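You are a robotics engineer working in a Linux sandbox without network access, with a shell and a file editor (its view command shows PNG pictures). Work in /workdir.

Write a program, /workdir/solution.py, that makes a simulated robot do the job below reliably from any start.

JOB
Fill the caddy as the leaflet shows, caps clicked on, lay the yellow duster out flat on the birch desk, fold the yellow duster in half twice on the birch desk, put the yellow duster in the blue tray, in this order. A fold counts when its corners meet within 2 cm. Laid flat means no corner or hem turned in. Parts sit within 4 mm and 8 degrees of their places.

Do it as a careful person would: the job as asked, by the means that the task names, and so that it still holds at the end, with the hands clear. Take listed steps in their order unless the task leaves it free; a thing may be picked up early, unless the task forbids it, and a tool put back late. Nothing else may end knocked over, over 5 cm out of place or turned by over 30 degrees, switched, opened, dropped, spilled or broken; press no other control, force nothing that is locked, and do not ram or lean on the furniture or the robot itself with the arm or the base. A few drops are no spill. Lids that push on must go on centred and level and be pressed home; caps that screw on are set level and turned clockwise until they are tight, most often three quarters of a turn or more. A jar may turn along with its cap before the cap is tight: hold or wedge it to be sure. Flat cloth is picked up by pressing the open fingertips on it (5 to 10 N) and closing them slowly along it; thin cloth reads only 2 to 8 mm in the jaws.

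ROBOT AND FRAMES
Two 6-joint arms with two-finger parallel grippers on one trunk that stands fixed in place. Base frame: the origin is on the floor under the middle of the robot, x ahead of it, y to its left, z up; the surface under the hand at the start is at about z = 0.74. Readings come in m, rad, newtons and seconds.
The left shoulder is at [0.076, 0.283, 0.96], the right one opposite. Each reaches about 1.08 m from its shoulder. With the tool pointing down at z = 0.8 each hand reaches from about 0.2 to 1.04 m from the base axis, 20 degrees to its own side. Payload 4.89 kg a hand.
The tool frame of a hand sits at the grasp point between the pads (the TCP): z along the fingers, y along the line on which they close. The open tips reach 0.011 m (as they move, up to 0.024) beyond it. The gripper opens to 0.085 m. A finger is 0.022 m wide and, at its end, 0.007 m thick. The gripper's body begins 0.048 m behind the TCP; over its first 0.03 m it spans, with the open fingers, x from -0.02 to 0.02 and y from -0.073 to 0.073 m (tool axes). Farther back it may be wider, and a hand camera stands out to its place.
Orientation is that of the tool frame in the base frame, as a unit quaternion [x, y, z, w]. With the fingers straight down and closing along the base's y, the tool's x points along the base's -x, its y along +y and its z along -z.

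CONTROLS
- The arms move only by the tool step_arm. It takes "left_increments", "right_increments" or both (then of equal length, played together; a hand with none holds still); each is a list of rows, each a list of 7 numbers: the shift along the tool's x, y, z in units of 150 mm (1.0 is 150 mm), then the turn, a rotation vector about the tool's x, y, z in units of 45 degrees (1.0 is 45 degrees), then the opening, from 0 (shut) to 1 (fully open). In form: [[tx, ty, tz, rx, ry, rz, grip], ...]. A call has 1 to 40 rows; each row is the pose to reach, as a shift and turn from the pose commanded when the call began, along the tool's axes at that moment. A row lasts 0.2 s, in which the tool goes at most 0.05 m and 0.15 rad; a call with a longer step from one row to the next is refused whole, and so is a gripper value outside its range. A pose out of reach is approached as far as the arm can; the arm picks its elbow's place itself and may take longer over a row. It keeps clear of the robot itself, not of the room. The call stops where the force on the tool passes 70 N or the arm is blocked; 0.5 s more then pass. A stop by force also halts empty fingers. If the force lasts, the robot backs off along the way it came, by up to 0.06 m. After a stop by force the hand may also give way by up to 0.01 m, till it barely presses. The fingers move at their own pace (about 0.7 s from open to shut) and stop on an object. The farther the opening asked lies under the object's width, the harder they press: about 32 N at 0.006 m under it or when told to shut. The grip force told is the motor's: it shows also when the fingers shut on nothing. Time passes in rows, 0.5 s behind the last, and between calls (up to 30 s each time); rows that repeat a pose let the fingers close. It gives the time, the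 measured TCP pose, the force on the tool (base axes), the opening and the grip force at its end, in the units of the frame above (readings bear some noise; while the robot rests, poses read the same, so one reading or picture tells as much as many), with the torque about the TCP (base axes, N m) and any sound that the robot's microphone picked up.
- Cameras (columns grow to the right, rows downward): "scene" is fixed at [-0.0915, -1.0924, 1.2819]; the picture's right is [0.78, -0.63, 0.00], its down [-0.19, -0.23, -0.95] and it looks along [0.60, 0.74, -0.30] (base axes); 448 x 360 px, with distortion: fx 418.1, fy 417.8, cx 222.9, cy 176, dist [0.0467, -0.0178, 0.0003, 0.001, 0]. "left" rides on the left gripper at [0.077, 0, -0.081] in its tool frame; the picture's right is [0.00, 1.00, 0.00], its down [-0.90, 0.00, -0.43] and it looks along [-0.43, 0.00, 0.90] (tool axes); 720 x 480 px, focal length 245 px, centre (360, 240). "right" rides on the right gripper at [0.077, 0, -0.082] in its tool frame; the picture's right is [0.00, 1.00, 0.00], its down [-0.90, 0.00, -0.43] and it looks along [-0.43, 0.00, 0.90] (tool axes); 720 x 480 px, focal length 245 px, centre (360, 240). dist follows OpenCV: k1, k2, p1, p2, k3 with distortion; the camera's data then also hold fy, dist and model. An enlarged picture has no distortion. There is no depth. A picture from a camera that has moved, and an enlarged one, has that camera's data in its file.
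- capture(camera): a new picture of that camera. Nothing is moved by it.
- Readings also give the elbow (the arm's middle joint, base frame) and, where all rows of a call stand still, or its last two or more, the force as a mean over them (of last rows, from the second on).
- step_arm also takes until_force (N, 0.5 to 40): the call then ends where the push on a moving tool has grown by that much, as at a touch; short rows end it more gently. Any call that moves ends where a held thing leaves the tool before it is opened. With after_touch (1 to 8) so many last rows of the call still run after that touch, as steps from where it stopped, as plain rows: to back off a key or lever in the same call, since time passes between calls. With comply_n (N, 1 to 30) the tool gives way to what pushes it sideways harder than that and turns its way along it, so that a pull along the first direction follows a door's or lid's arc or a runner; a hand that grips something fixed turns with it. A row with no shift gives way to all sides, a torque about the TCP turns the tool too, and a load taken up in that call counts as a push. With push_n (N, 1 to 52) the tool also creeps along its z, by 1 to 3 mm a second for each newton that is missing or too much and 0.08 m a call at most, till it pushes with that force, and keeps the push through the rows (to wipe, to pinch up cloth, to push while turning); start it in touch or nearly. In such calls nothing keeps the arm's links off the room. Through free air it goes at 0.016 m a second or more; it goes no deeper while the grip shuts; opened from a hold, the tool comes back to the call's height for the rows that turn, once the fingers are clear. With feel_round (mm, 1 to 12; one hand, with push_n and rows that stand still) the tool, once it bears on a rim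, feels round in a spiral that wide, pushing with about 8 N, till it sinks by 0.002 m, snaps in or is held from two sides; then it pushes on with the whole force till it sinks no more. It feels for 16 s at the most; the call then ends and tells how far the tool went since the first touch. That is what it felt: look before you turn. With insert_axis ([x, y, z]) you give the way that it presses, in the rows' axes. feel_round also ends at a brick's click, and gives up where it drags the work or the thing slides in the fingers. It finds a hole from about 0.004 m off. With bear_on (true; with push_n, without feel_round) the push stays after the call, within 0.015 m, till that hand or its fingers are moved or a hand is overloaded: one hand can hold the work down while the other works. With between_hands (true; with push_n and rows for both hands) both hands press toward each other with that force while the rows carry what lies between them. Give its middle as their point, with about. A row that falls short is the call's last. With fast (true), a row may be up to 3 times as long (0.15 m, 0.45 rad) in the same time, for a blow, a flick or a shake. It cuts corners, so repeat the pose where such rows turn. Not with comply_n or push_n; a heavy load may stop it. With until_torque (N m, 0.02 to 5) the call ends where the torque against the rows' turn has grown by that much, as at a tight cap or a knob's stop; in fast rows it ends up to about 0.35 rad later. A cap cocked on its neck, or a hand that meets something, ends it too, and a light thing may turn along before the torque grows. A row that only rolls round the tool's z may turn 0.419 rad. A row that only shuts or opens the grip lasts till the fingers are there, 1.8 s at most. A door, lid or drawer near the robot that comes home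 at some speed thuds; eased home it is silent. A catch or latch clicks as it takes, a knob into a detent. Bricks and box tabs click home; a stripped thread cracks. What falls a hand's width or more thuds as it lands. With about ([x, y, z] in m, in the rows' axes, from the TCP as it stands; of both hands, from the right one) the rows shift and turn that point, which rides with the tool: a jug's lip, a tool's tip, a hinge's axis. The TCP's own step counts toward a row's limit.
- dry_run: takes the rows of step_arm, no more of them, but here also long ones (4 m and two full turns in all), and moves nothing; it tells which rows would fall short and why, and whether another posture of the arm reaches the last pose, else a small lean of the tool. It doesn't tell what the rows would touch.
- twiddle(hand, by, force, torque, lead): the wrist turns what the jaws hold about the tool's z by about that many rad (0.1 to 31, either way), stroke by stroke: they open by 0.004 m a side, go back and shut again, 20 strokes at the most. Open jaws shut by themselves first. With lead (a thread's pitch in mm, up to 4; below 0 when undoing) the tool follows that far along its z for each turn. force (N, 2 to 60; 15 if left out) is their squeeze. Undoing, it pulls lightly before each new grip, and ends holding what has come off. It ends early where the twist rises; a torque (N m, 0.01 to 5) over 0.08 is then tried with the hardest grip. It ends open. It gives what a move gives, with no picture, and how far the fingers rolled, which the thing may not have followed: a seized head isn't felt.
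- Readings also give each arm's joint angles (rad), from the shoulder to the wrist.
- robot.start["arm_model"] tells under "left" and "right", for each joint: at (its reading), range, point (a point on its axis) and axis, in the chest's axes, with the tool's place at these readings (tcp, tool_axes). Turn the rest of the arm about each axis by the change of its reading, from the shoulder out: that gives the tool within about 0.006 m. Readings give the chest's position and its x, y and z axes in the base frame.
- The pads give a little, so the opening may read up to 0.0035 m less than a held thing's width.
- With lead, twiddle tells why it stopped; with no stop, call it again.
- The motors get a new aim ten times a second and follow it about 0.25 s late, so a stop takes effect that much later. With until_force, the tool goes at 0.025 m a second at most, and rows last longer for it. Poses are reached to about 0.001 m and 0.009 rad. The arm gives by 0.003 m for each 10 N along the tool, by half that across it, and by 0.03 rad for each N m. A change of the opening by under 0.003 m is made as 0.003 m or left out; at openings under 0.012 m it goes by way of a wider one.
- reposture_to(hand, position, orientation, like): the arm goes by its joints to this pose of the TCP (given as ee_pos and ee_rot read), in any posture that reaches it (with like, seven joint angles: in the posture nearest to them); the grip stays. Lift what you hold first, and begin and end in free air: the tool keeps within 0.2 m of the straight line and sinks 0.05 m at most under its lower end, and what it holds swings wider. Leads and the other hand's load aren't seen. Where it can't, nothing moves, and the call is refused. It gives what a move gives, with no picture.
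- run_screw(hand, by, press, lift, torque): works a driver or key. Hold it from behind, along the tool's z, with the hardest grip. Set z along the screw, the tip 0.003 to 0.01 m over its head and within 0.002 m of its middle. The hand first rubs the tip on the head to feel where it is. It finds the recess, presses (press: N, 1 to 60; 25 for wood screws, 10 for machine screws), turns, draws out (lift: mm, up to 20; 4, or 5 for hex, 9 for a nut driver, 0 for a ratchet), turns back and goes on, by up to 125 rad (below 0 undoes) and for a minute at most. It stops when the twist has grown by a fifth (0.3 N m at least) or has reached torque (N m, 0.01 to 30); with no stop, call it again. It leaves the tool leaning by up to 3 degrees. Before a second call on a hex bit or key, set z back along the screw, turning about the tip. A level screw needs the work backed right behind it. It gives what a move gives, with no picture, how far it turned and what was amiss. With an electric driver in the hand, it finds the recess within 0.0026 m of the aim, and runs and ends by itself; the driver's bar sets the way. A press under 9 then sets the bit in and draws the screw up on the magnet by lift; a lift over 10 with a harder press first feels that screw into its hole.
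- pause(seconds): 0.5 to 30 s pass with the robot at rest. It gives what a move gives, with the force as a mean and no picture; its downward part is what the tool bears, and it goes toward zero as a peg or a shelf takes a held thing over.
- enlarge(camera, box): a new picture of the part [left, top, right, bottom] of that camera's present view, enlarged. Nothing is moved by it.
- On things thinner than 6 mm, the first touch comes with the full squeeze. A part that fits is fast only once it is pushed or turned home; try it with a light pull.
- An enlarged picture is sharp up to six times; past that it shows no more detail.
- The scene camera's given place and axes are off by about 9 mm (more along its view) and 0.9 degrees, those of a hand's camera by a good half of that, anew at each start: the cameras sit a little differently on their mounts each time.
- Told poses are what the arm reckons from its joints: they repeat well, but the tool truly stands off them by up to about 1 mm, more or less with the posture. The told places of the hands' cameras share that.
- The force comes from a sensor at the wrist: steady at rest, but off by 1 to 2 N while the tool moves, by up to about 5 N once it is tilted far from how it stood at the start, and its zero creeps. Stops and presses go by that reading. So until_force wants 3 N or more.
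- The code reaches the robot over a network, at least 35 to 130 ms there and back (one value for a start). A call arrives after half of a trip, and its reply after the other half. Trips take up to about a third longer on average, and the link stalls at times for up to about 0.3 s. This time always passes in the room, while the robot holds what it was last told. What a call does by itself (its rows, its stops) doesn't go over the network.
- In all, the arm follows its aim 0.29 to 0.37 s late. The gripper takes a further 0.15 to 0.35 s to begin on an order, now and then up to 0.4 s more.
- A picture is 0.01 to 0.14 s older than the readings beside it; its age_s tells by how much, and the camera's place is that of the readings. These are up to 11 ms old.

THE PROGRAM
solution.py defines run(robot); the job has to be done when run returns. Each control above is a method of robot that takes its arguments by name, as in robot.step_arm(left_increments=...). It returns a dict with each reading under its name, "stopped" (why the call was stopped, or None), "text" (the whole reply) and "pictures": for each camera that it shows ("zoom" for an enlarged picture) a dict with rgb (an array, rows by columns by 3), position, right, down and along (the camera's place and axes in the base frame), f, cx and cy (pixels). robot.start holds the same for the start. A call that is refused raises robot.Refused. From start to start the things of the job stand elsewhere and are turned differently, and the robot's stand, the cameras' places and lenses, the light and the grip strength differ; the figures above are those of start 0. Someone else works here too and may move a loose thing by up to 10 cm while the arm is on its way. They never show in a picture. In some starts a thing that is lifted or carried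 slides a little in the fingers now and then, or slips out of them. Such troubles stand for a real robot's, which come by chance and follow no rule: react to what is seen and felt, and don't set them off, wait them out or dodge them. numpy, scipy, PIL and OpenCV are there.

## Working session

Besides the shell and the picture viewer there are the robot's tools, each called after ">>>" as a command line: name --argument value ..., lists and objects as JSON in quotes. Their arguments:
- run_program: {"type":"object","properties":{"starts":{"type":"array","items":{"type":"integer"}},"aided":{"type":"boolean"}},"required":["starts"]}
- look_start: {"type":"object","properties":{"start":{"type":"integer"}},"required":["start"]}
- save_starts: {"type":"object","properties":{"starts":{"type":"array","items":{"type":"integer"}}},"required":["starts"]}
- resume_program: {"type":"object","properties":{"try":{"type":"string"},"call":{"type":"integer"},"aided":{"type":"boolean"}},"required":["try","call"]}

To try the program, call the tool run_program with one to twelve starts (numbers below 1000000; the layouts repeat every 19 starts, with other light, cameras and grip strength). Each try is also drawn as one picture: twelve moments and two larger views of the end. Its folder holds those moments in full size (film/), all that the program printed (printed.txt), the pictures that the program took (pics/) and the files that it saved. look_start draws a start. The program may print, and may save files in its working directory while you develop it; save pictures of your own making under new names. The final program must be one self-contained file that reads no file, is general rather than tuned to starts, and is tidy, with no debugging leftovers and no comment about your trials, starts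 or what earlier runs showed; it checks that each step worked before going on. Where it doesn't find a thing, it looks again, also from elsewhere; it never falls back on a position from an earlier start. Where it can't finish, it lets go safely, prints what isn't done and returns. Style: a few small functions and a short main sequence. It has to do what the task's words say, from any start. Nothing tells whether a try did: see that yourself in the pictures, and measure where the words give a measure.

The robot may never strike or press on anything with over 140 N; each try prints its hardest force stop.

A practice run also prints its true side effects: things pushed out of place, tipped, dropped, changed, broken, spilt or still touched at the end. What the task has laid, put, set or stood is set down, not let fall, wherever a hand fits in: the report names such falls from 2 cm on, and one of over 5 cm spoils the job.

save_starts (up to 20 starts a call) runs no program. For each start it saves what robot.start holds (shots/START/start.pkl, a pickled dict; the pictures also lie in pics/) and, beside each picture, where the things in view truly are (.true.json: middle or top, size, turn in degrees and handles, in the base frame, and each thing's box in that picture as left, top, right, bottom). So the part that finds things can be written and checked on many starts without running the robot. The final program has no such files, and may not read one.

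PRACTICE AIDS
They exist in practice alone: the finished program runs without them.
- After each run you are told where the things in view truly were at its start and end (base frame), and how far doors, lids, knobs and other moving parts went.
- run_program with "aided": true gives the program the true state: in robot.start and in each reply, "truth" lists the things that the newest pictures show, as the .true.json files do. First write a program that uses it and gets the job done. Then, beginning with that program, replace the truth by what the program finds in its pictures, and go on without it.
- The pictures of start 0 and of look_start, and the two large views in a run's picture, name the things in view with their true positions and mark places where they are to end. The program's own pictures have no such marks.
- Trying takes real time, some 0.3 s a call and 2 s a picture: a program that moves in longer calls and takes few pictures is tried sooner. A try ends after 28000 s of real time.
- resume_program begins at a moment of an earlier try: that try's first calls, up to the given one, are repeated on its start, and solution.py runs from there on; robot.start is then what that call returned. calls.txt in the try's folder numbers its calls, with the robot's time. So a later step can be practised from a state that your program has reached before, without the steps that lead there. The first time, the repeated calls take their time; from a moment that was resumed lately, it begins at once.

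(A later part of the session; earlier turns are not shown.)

View /workdir/view/m.png

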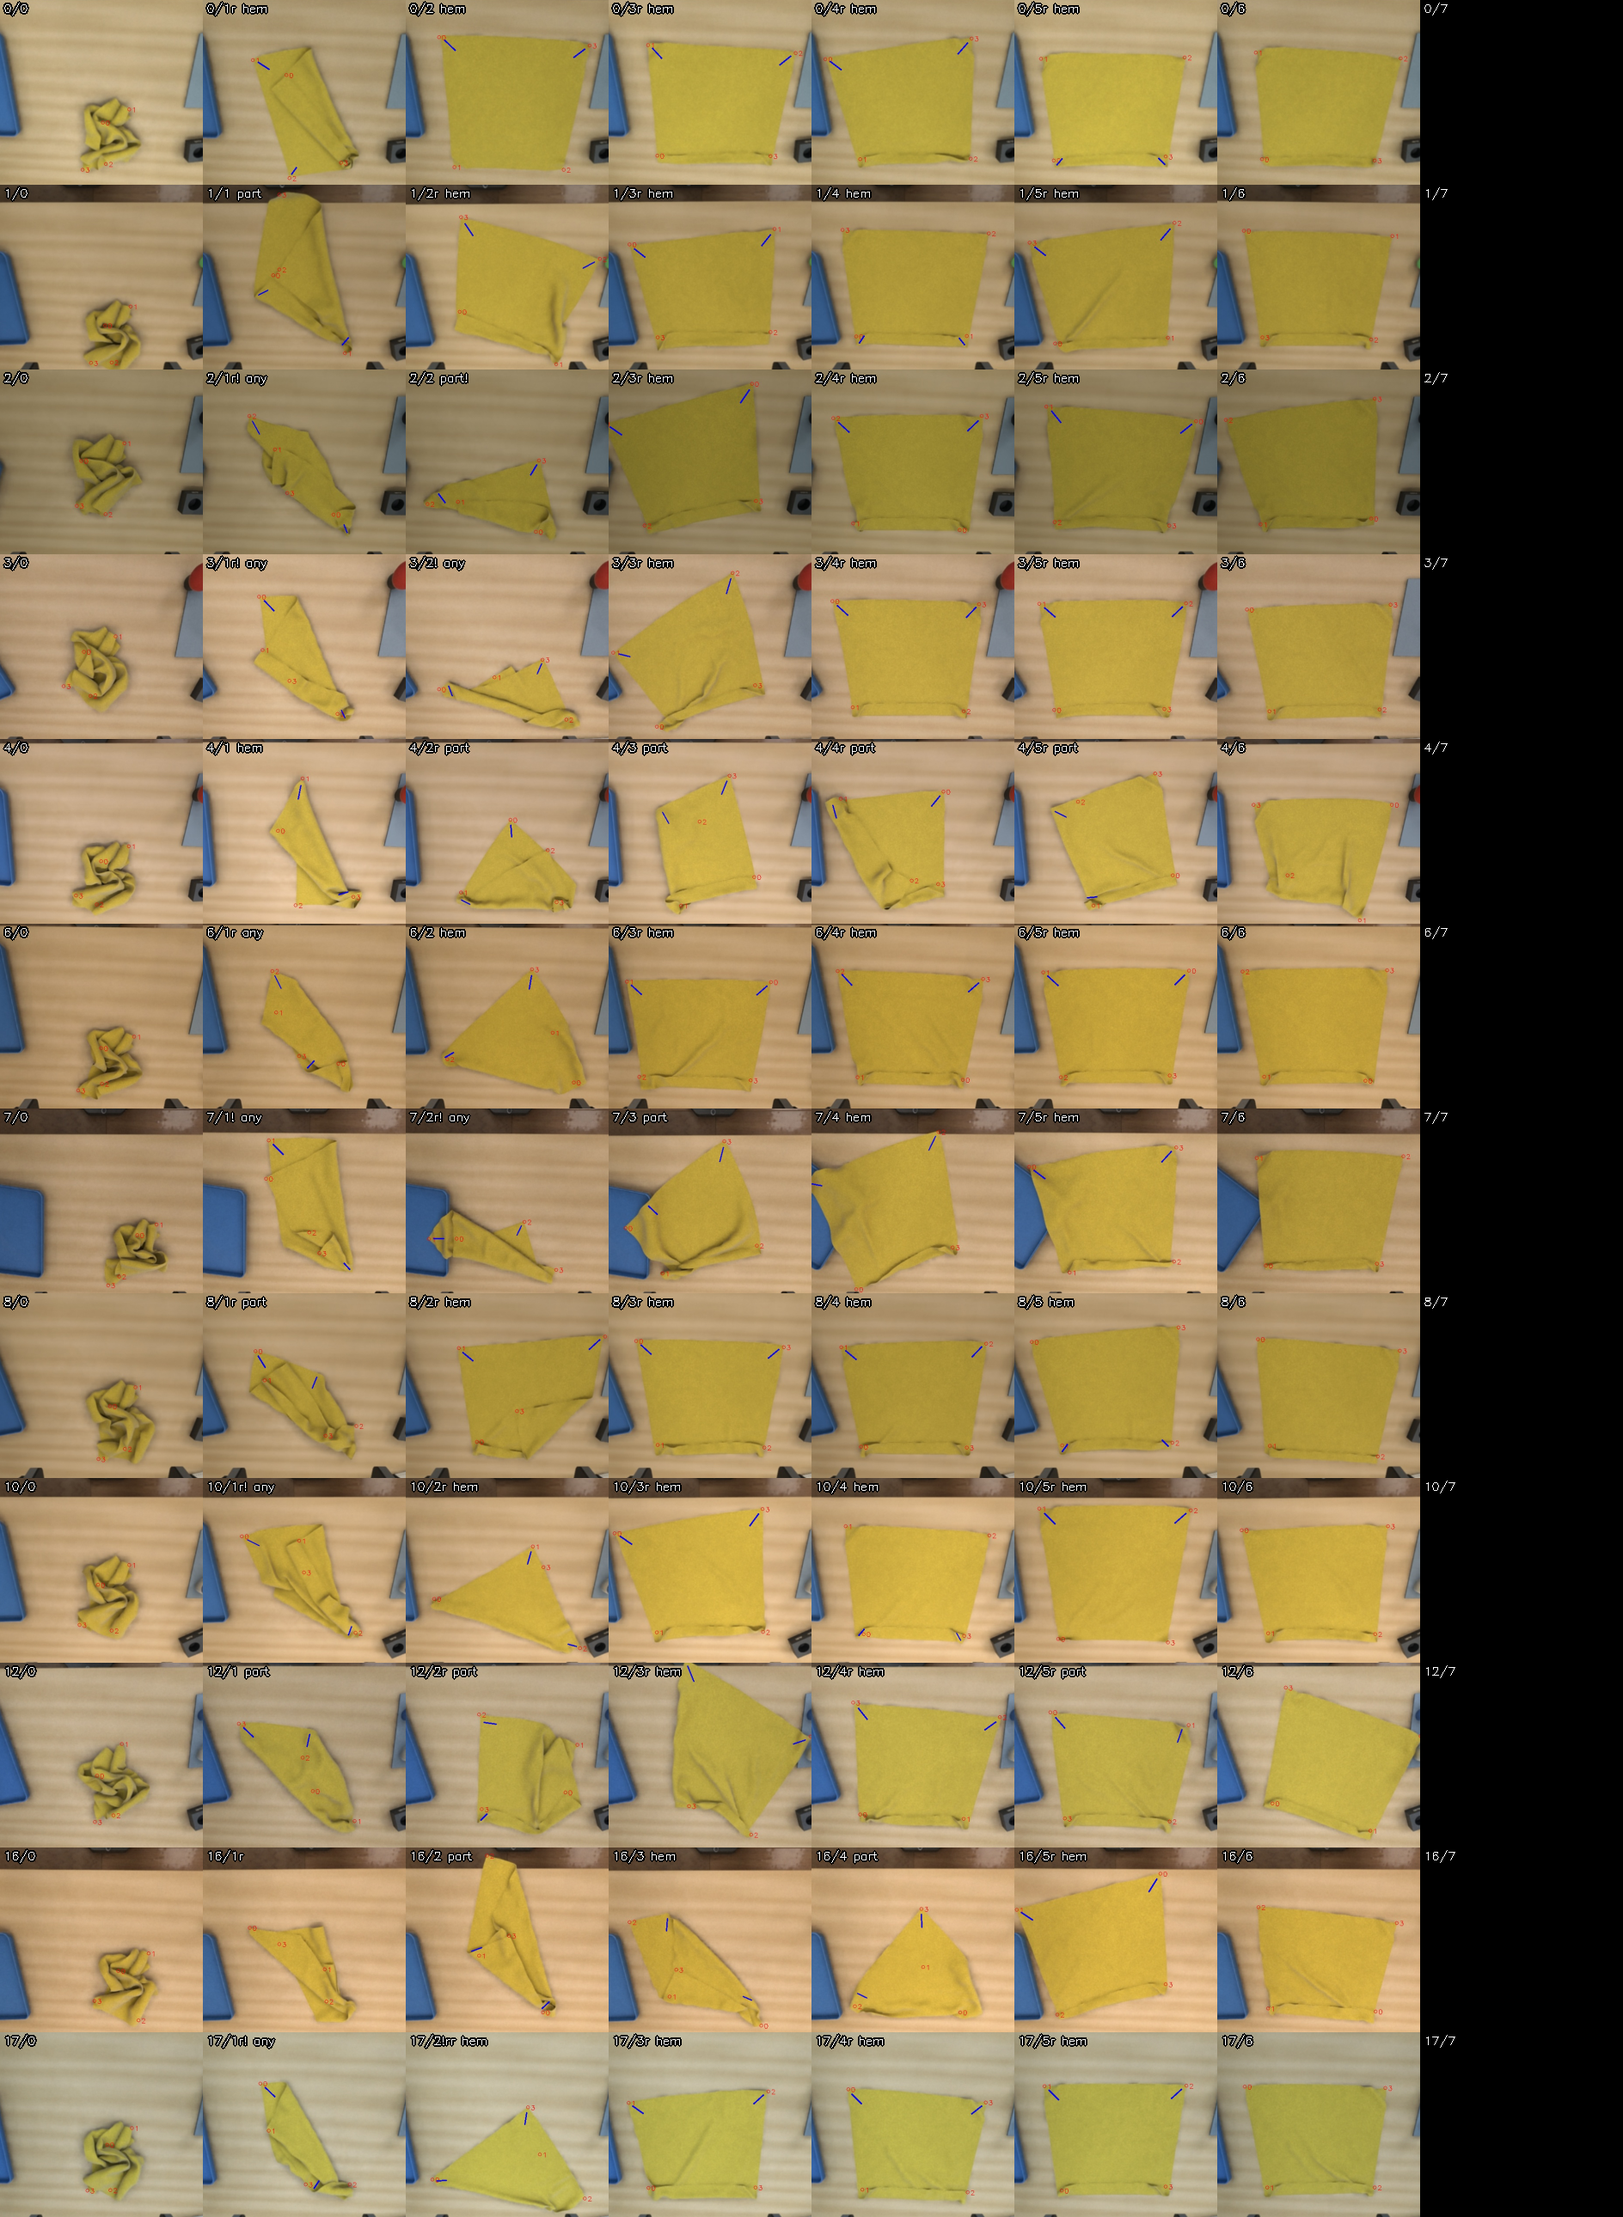

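```bash
cd /workdir; ls; ls src tools old runs | head -150; wc -l src/*
```

```text
__pycache__
old
pics
runs
shots
solution.py
src
start0
tools
view
old:
cloth0.py
clothx.py
core.py
e1.py
e2.py
e3.py
e4.py
g_cloth_009.py
lib0.py

runs:
002_start2
003_start2
004_start1
004_start2
004_start3
004_start4
005_start0
005_start1
005_start15
005_start16
005_start17
005_start18
005_start2
005_start3
005_start5
005_start6
005_start8
005_start9
006_start6
007_start6
008_start6
009_start0
009_start1
009_start10
009_start12
009_start16
009_start17
009_start2
009_start3
009_start4
009_start6
009_start7
009_start8
010_start0
011_start0
012_start0
013_start0
014_start0
015_start0
015_start1
015_start10
015_start11
015_start12
015_start13
015_start16
015_start17
015_start2
015_start4
015_start7
015_start8
016_start0
016_start6
016_start7
016_start8
017_start0
017_start5
017_start7
017_start8
018_start0
018_start5
018_start7
018_start8

src:
a_head.py
b_view.py
c_models.py
d_arms.py
dev.py
e_survey.py
f_caddy.py
g_cloth.py
x1.py
x2.py
x3.py

tools:
brief.sh
build.sh
common.py
fitcaddy.py
fitparts.py
last.py
layouts.py
looks.py
mont.py
mounts.pkl
t_cal.py
t_cap.py
t_close.py
t_find.py
t_fing.py
t_grasp.py
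t_plan.py
t_prof.py
truth.py
vis.py
   39 src/a_head.py
   83 src/b_view.py
  311 src/c_models.py
  119 src/d_arms.py
   48 src/dev.py
   58 src/e_survey.py
  286 src/f_caddy.py
  334 src/g_cloth.py
   11 src/x1.py
   12 src/x2.py
   10 src/x3.py
 1311 total
```

```bash
cd /workdir; cat src/a_head.py src/dev.py src/b_view.py src/d_arms.py
```

```text
"""Fill the cleaning caddy, then lay the duster flat, fold it twice and put it in the tray."""
from dataclasses import dataclass

import cv2
import numpy as np
from scipy import ndimage
from scipy.optimize import least_squares
from scipy.spatial.transform import Rotation

DESK = 0.74
UP = np.array([0.0, 0.0, 1.0])
X, Y, Z, YAW, GAP = 0, 1, 2, 5, 6
RANDOM = np.random.default_rng(0)


class Trouble(Exception):
    """A step that could not be done."""


def norm(v):
    return np.linalg.norm(v, axis=-1)


def unit(v):
    return v / (norm(v)[..., None] + 1e-12)


def heading(v):
    return np.arctan2(v[1], v[0])


def towards(angle):
    return np.array([np.cos(angle), np.sin(angle), 0.0])


def wrap(angle):
    return (angle + np.pi) % (2 * np.pi) - np.pi


import time, pickle, builtins
LOG = open('log.txt', 'w'); TRUTH = []; T0 = time.time(); CALLS = [0]; SEEN = [-1]
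def log(*a): builtins.print(' '.join(map(str, a)).replace('np.float64', '').replace('np.float32', ''), file=LOG, flush=True)
def r3(v, k=3): return np.round(np.asarray(v, float), k).tolist()
def note(arms, hand, n, q, m):
    r = arms.now; TRUTH[:] = r.get('truth', TRUTH)
    extra = [l[:100] for l in r['text'].split('\n') if not l.startswith(('t:', 'left_', 'right_', 'chest', 'left joints', 'right joints', 'stopped in'))]
    log(f"  #{CALLS[0]} t={r['t']} re={time.time()-T0:.0f} {hand[0]} n={n} aim={r3(q)} d={r3((m-q)[:3]*1000,1)} F={r[hand+'_contact_force']} op={r[hand+'_opening']} gf={r[hand+'_grasp_force']}", extra or '', ('STOP ' + r['stopped'][:70]) if r['stopped'] else '')
def true(name):
    for t in TRUTH:
        if t['name'] == name and 'centre' in t: return t
class Counted:
    def __init__(s, robot): s.r = robot; s.start = robot.start; s.Refused = robot.Refused; TRUTH[:] = robot.start.get('truth', [])
    def __getattr__(s, k):
        def f(**kw):
            CALLS[0] += 1; return getattr(s.r, k)(**kw)
        return f
def snap(view, tag, marks=(), lines=()):
    im = np.clip(view.rgb[:, :, ::-1], 0, 255).astype(np.uint8).copy(); d = true('yellow duster')
    if d and 'own_corners' in d:
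        for i, c in enumerate(d['own_corners']):
            u = view.project(np.array(c)).astype(int); cv2.circle(im, tuple(u), 4, (0, 0, 255), 1); cv2.putText(im, str(i), tuple(u + 6), 0, 0.5, (0, 0, 255), 1)
    for a, b in lines: cv2.line(im, tuple(view.project(a).astype(int)), tuple(view.project(b).astype(int)), (255, 0, 0), 2)
    for p in marks: cv2.circle(im, tuple(view.project(p).astype(int)), 0, (0, 255, 255), -1)
    cv2.imwrite(f'{tag}.jpg', im)


def gaps(tag):
    d = true('yellow duster')
    if d:
        c = np.array(d['own_corners']); log('GAPS', tag, [int(1000 * np.linalg.norm(c[i] - c[j])) for i, j in ((0, 1), (1, 2), (2, 3), (3, 0), (0, 2), (1, 3))], d['lies_open'], d['top_z'], d['own_corners'])


NAMES = {'mister bottle': 'mister bottle', 'swab tube': 'swab tube', 'brush': 'dusting brush', 'air blower': 'air blower', 'mister cap': 'mister cap', 'tube cap': 'tube cap'}
def compare(tag, thing):
    if isinstance(thing, Caddy):
        t = true('cleaning caddy'); log('CMP', tag, 'caddy', r3(thing.middle), t and r3((thing.middle[:2] - t['centre'][:2]) * 1e3, 1), t and round(np.degrees(wrap(thing.yaw - np.radians(t['yaw']))), 1))
    else:
        t = true(NAMES[thing.solid.name]); log('CMP', tag, thing.solid.name, r3(thing.middle), t and r3(((thing.at(0.0405) if thing.solid is TUBE else thing.middle) - t['centre']) * 1e3, 1), 'tilt', round(np.degrees(thing.tilt)), t and t['tilt'])
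def picture(view, tag, things, others=()):
    im = np.clip(view.rgb[:, :, ::-1], 0, 255).astype(np.uint8).copy()
    for t in things:
        s = sighted(t, view, [o for o in [*things, *others] if o is not t], 0.001)
        if s:
            for u in view.project(s[1]): cv2.circle(im, tuple(u.astype(int)), 1, (0, 255, 255), -1)
    SEEN[0] += 1; cv2.imwrite(f'p{SEEN[0]:02d}_{tag}.jpg', im)
def keep(views, solid, bench):
    SEEN[0] += 1; pickle.dump(dict(views=[(np.clip(v.rgb, 0, 255).astype(np.uint8), v.told_eye, v.told_axes, v.f, v.centre) for v in views], mount=View.mount, birch=View.birch, solid=solid.name, truth=list(TRUTH)), open(f'v{SEEN[0]:02d}.pkl', 'wb'))
# ---------------------------------------------------------------- pictures

CAMERA = np.array([0.077, 0, -0.081])


class View:
    """A picture of the left hand's camera. Its mount error and the desk's colour are shared."""
    mount = np.zeros(6)
    birch = np.ones(3)

    def __init__(self, picture, place, turn):
        self.rgb = cv2.GaussianBlur(picture["rgb"].astype(np.float32), (0, 0), 0.9)
        self.told_eye = place + turn.apply(CAMERA)
        self.told_axes = np.array([picture[k] for k in ("right", "down", "along")])
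        self.f, self.centre = picture["f"], np.array([picture["cx"], picture["cy"]])
        self.masks = {}

    @property
    def eye(self):
        return self.told_eye + View.mount[:3] @ self.told_axes

    @property
    def axes(self):
        return Rotation.from_rotvec(View.mount[3:]).as_matrix().T @ self.told_axes

    def project(self, points):
        seen = (points - self.eye) @ self.axes.T
        return self.centre + self.f * seen[..., :2] / np.maximum(seen[..., 2:], 1e-3)

    def on_plane(self, pixels, z):
        rays = np.c_[(pixels - self.centre) / self.f, np.ones(len(pixels))] @ self.axes
        return self.eye + rays * ((z - self.eye[2]) / np.minimum(rays[:, 2], -1e-3))[:, None]

    def mask(self, colour):
        if not self.masks:
            red, green, blue = np.log((self.rgb + 4) / (View.birch + 4)).transpose(2, 0, 1)
            for name, mask in colours(red - green, blue - green, green).items():
                self.masks[name] = cv2.morphologyEx(mask.astype(np.float32), cv2.MORPH_OPEN, np.ones((3, 3)))
        return self.masks[colour]

    def colours_at(self, points):
        return self.rgb[tuple(np.clip(self.project(points)[:, ::-1].astype(int), 0, np.array(self.rgb.shape[:2]) - 1).T)]

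    def shows(self, colour, points):
        """1 where the points have this colour, 0 where they have another, 0.5 where they can't be seen."""
        mask, pixels = self.mask(colour), self.project(points)
        inside = ((pixels >= 0) & (pixels < mask.shape[::-1])).all(-1)
        column, row = np.moveaxis(np.where(inside[..., None], pixels, 0).astype(int), -1, 0)
        return np.where(inside, mask[row, column], 0.5)

    def explain(self, hull, colours):
        """Take a thing's pixels out of these colours' masks, so that nothing else is seen in them."""
        for colour in colours:
            cv2.fillConvexPoly(self.mask(colour), cv2.convexHull(self.project(hull).astype(np.int32)), 0.5)

    def edges(self, pixels, normals, reach):
        """The strongest edge near each pixel along its normal, and how clear it is (0 to 1)."""
        steps = np.linspace(-reach, reach, 41)
        places = (pixels[:, None] + normals[:, None] * steps[:, None] - 0.5).astype(np.float32)
        strip = cv2.remap(self.rgb, places[..., 0], places[..., 1], cv2.INTER_LINEAR, borderValue=(np.nan,) * 3)
        slope = np.nan_to_num(norm(ndimage.gaussian_filter1d(strip, max(1, 20 / reach), axis=1, order=1))) * 20 / reach
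        peak = (slope[:, 1:-1] >= slope[:, :-2]) & (slope[:, 1:-1] >= slope[:, 2:])
        best = (peak * (np.sqrt(slope) * np.exp(-(steps / reach) ** 2))[:, 1:-1]).argmax(1) + 1
        before, at, after = (slope[np.arange(len(best)), best + k] for k in (-1, 0, 1))
        between = np.clip(0.5 * (before - after) / np.minimum(before - 2 * at + after, -1e-6), -1, 1)
        return pixels + normals * (steps[best] + between * reach / 20)[:, None], np.clip(at / 4 - 0.25, 0, 1) * peak.any(1)


def colours(warm, cool, light):
    """Colour masks from log ratios to the desk: red to green, blue to green, and green itself."""
    return {
        "birch": (abs(warm) < 0.12) & (abs(cool) < 0.13) & (light > -0.6),
        "clutter": (cool > 0.13) | (abs(warm) > 0.3),
        "yellow": (-cool - 1.5 * warm > 0.24) & (abs(warm) < 0.25) & (cool < -0.2) & (light > -2.3),
        "red": warm > 0.42,
        "green": (warm < -0.27) & (cool < 0.08),
        "blue": (warm < -0.33) & (cool > 0.42),
        "white": (warm > -0.21) & (warm < -0.05) & (cool > 0.05) & (cool < 0.28) & (light > -0.55),
        "brown": (warm > -0.04) & (warm < 0.16) & (abs(cool) < 0.14) & (light < -0.33),
        "dark": (warm > -0.23) & (warm < 0.05) & (cool > 0.1) & (cool < 0.36) & (light < -0.38),
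    }


# ---------------------------------------------------------------- the arms

JAW = 0.085
SIDES = {"left": 1, "right": -1}
FINGERS_DOWN = Rotation.from_quat([0, 1, 0, 0])


def pose(place, yaw=0.0, gap=JAW, lean=(0.0, 0.0)):
    """A hand's place, lean (a level rotation vector), yaw and opening. At yaw 0 the camera is on the robot's side."""
    return np.r_[place[:3], lean[:2], yaw, gap].astype(float)


def but(old, shift=(0, 0, 0), z=None, gap=None):
    new = old + np.r_[shift, np.zeros(4)]
    new[Z], new[GAP] = new[Z] if z is None else z, new[GAP] if gap is None else gap
    return new


def attitude(hand_pose):
    return Rotation.from_rotvec(np.r_[hand_pose[3:5], 0]) * Rotation.from_rotvec(UP * hand_pose[YAW]) * FINGERS_DOWN


def pose_of(place, turn, gap):
    down = turn.apply(UP)
    lean = unit(np.cross(-UP, down)) * np.arccos(np.clip(-down[2], -1, 1))
    return pose(place, (Rotation.from_rotvec(-lean) * turn * FINGERS_DOWN.inv()).as_rotvec()[2], gap, lean)


def reaches(hand, hand_pose):
    """Whether the wrist stays within the arm's length and the last joint within its range."""
    wrist = hand_pose[:3] - 0.242 * attitude(hand_pose).apply(UP) - (0.06, 0.42 * SIDES[hand], 0.96)
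    out = np.sqrt(max(norm(wrist[:2]) ** 2 - 0.127 ** 2, 0))
    swing = heading(wrist) + SIDES[hand] * np.arctan2(0.127, out)
    return np.hypot(out, wrist[2] + 0.1) < 0.9 and np.hypot(out - 0.1, wrist[2] + 0.1) < 0.795 and abs(hand_pose[YAW] - swing) < 2.95


def hand_shape(gap):
    """Balls (x, y, z and radius, in the tool's frame) that cover the fingers, the gripper's body and its camera."""
    tip, inner = 0.024 - 0.013 * (gap / JAW) ** 2, gap / 2
    finger = [(x, inner + 0.004, z, 0.004) for x in (-0.007, 0, 0.007) for z in np.arange(tip - 0.004, -0.016, -0.006)]
    finger += [(x, inner + 0.01, tip - 0.042, 0.01) for x in (-0.005, 0.005)] + [(0, inner + 0.016, tip - 0.06, 0.017)]
    finger += [(0, y, -0.068, 0.02) for y in (0.012, 0.032, 0.053)]
    body = [(0, 0, z, 0.045) for z in (-0.122, -0.16, -0.2, -0.25)] + [(0.05, 0, -0.11, 0.025), (0.083, 0, -0.097, 0.03)]
    return np.vstack([finger, np.multiply(finger, (1, -1, 1, 1)), body])


def clearance(hand_pose, things):
    """The least distance from the hand to the things."""
    balls = hand_shape(hand_pose[GAP])
    centres = hand_pose[:3] + attitude(hand_pose).apply(balls[:, :3])
    return min([(thing.distance(centres) - balls[:, 3]).min() for thing in things], default=1.0)


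class Arms:
    """Moves the hands along poses given in the base frame."""

    def __init__(self, robot):
        self.robot, self.now, self.snapped = robot, robot.start, False
        if 'left_ee_pos' not in self.now: self.now = robot.pause(seconds=0.5)  # dev
        self.aim = {hand: self.read(hand) for hand in SIDES}

    def read(self, hand):
        return pose_of(self.now[hand + "_ee_pos"], Rotation.from_quat(self.now[hand + "_ee_rot"]), self.now[hand + "_opening"])

    def force(self, hand):
        return np.array(self.now[hand + "_contact_force"])

    def paths(self, ways, step):
        """The ways of the hands, cut into steps that a row allows."""
        ways = {hand: np.vstack([self.aim[hand], way]) for hand, way in ways.items()}
        legs = np.array([np.diff(way, axis=0) for way in ways.values()])
        counts = np.maximum(norm(legs[..., :3]) / step, (norm(legs[..., 3:5]) + abs(legs[..., YAW])) / 0.145).max(0).astype(int) + 1
        marks = np.concatenate([k + np.arange(1, count + 1) / count for k, count in enumerate(counts)])
        return {hand: np.c_[np.transpose([np.interp(marks, np.arange(len(way)), column) for column in way.T[:GAP]]),
                            way[np.ceil(marks - 1e-9).astype(int), GAP]] for hand, way in ways.items()}

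    def rows(self, paths):
        rows = {}
        for hand, path in paths.items():
            start, back = self.aim[hand][:3], attitude(self.aim[hand]).inv()
            rows[hand + "_increments"] = [np.r_[back.apply(p[:3] - start) / 0.15, (back * attitude(p)).as_rotvec() / (np.pi / 4),
                                                np.clip(p[GAP] / JAW, 0, 1)].tolist() for p in path]
        return rows

    def move(self, step=0.045, **options):
        """Follow the poses listed for `left` and `right`. False where the move was stopped or fell short."""
        paths = self.paths({hand: options.pop(hand) for hand in SIDES if hand in options}, step)
        while left_over := min(map(len, paths.values())):
            turned = np.max([norm(p[:, 3:5] - self.aim[h][3:5]) + abs(p[:, YAW] - self.aim[h][YAW]) for h, p in paths.items()], axis=0)
            count = min(40, left_over, np.r_[turned > 2.9, True].argmax())
            self.now = self.robot.step_arm(**self.rows({hand: path[:count] for hand, path in paths.items()}), **options)
            arrived, self.snapped = not self.now["stopped"], self.snapped or "heard: snap" in self.now["text"]
            for hand, path in paths.items():
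                wanted, reached = path[count - 1], but(self.read(hand), gap=path[count - 1][GAP])
                reached[YAW] = wanted[YAW] + wrap(reached[YAW] - wanted[YAW])
                off = max(norm((reached - wanted)[:3]), 0.13 * norm((reached - wanted)[3:]))
                note(self, hand, count, wanted, reached)  # dev
                pressing = norm(self.force(hand)) > 6 and not self.now["stopped"] and "push_n" not in options
                self.aim[hand] = wanted if pressing else reached if off > 0.0015 else (wanted + reached) / 2
                arrived = arrived and ("push_n" in options or off < 0.015)
            if not arrived:
                return False
            paths = {hand: path[count:] for hand, path in paths.items()}
        return True

    def look(self, box=None):
        reply = self.robot.enlarge(camera="left", box=[int(v) for v in box]) if box else self.robot.capture(camera="left")
        TRUTH[:] = reply.get('truth', TRUTH)  # dev
        return View(reply["pictures"]["zoom" if box else "left"], self.read("left")[:3], attitude(self.read("left")))

    def look_at(self, point, size):
        """An enlarged picture that shows `size` metres round the point."""
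        x, y, z = attitude(self.aim["left"]).inv().apply(point - self.aim["left"][:3]) - CAMERA
        depth = max(0.9 * z - 0.43 * x, 0.05)
        half = np.clip(245 * size / 2 / depth, 40, 240) * np.array([1.5, 1])
        middle = np.clip((360, 240) + 245 * np.array([y, -0.9 * x - 0.43 * z]) / depth, half, (720, 480) - half)
        return self.look([*(middle - half), *(middle + half)])
```

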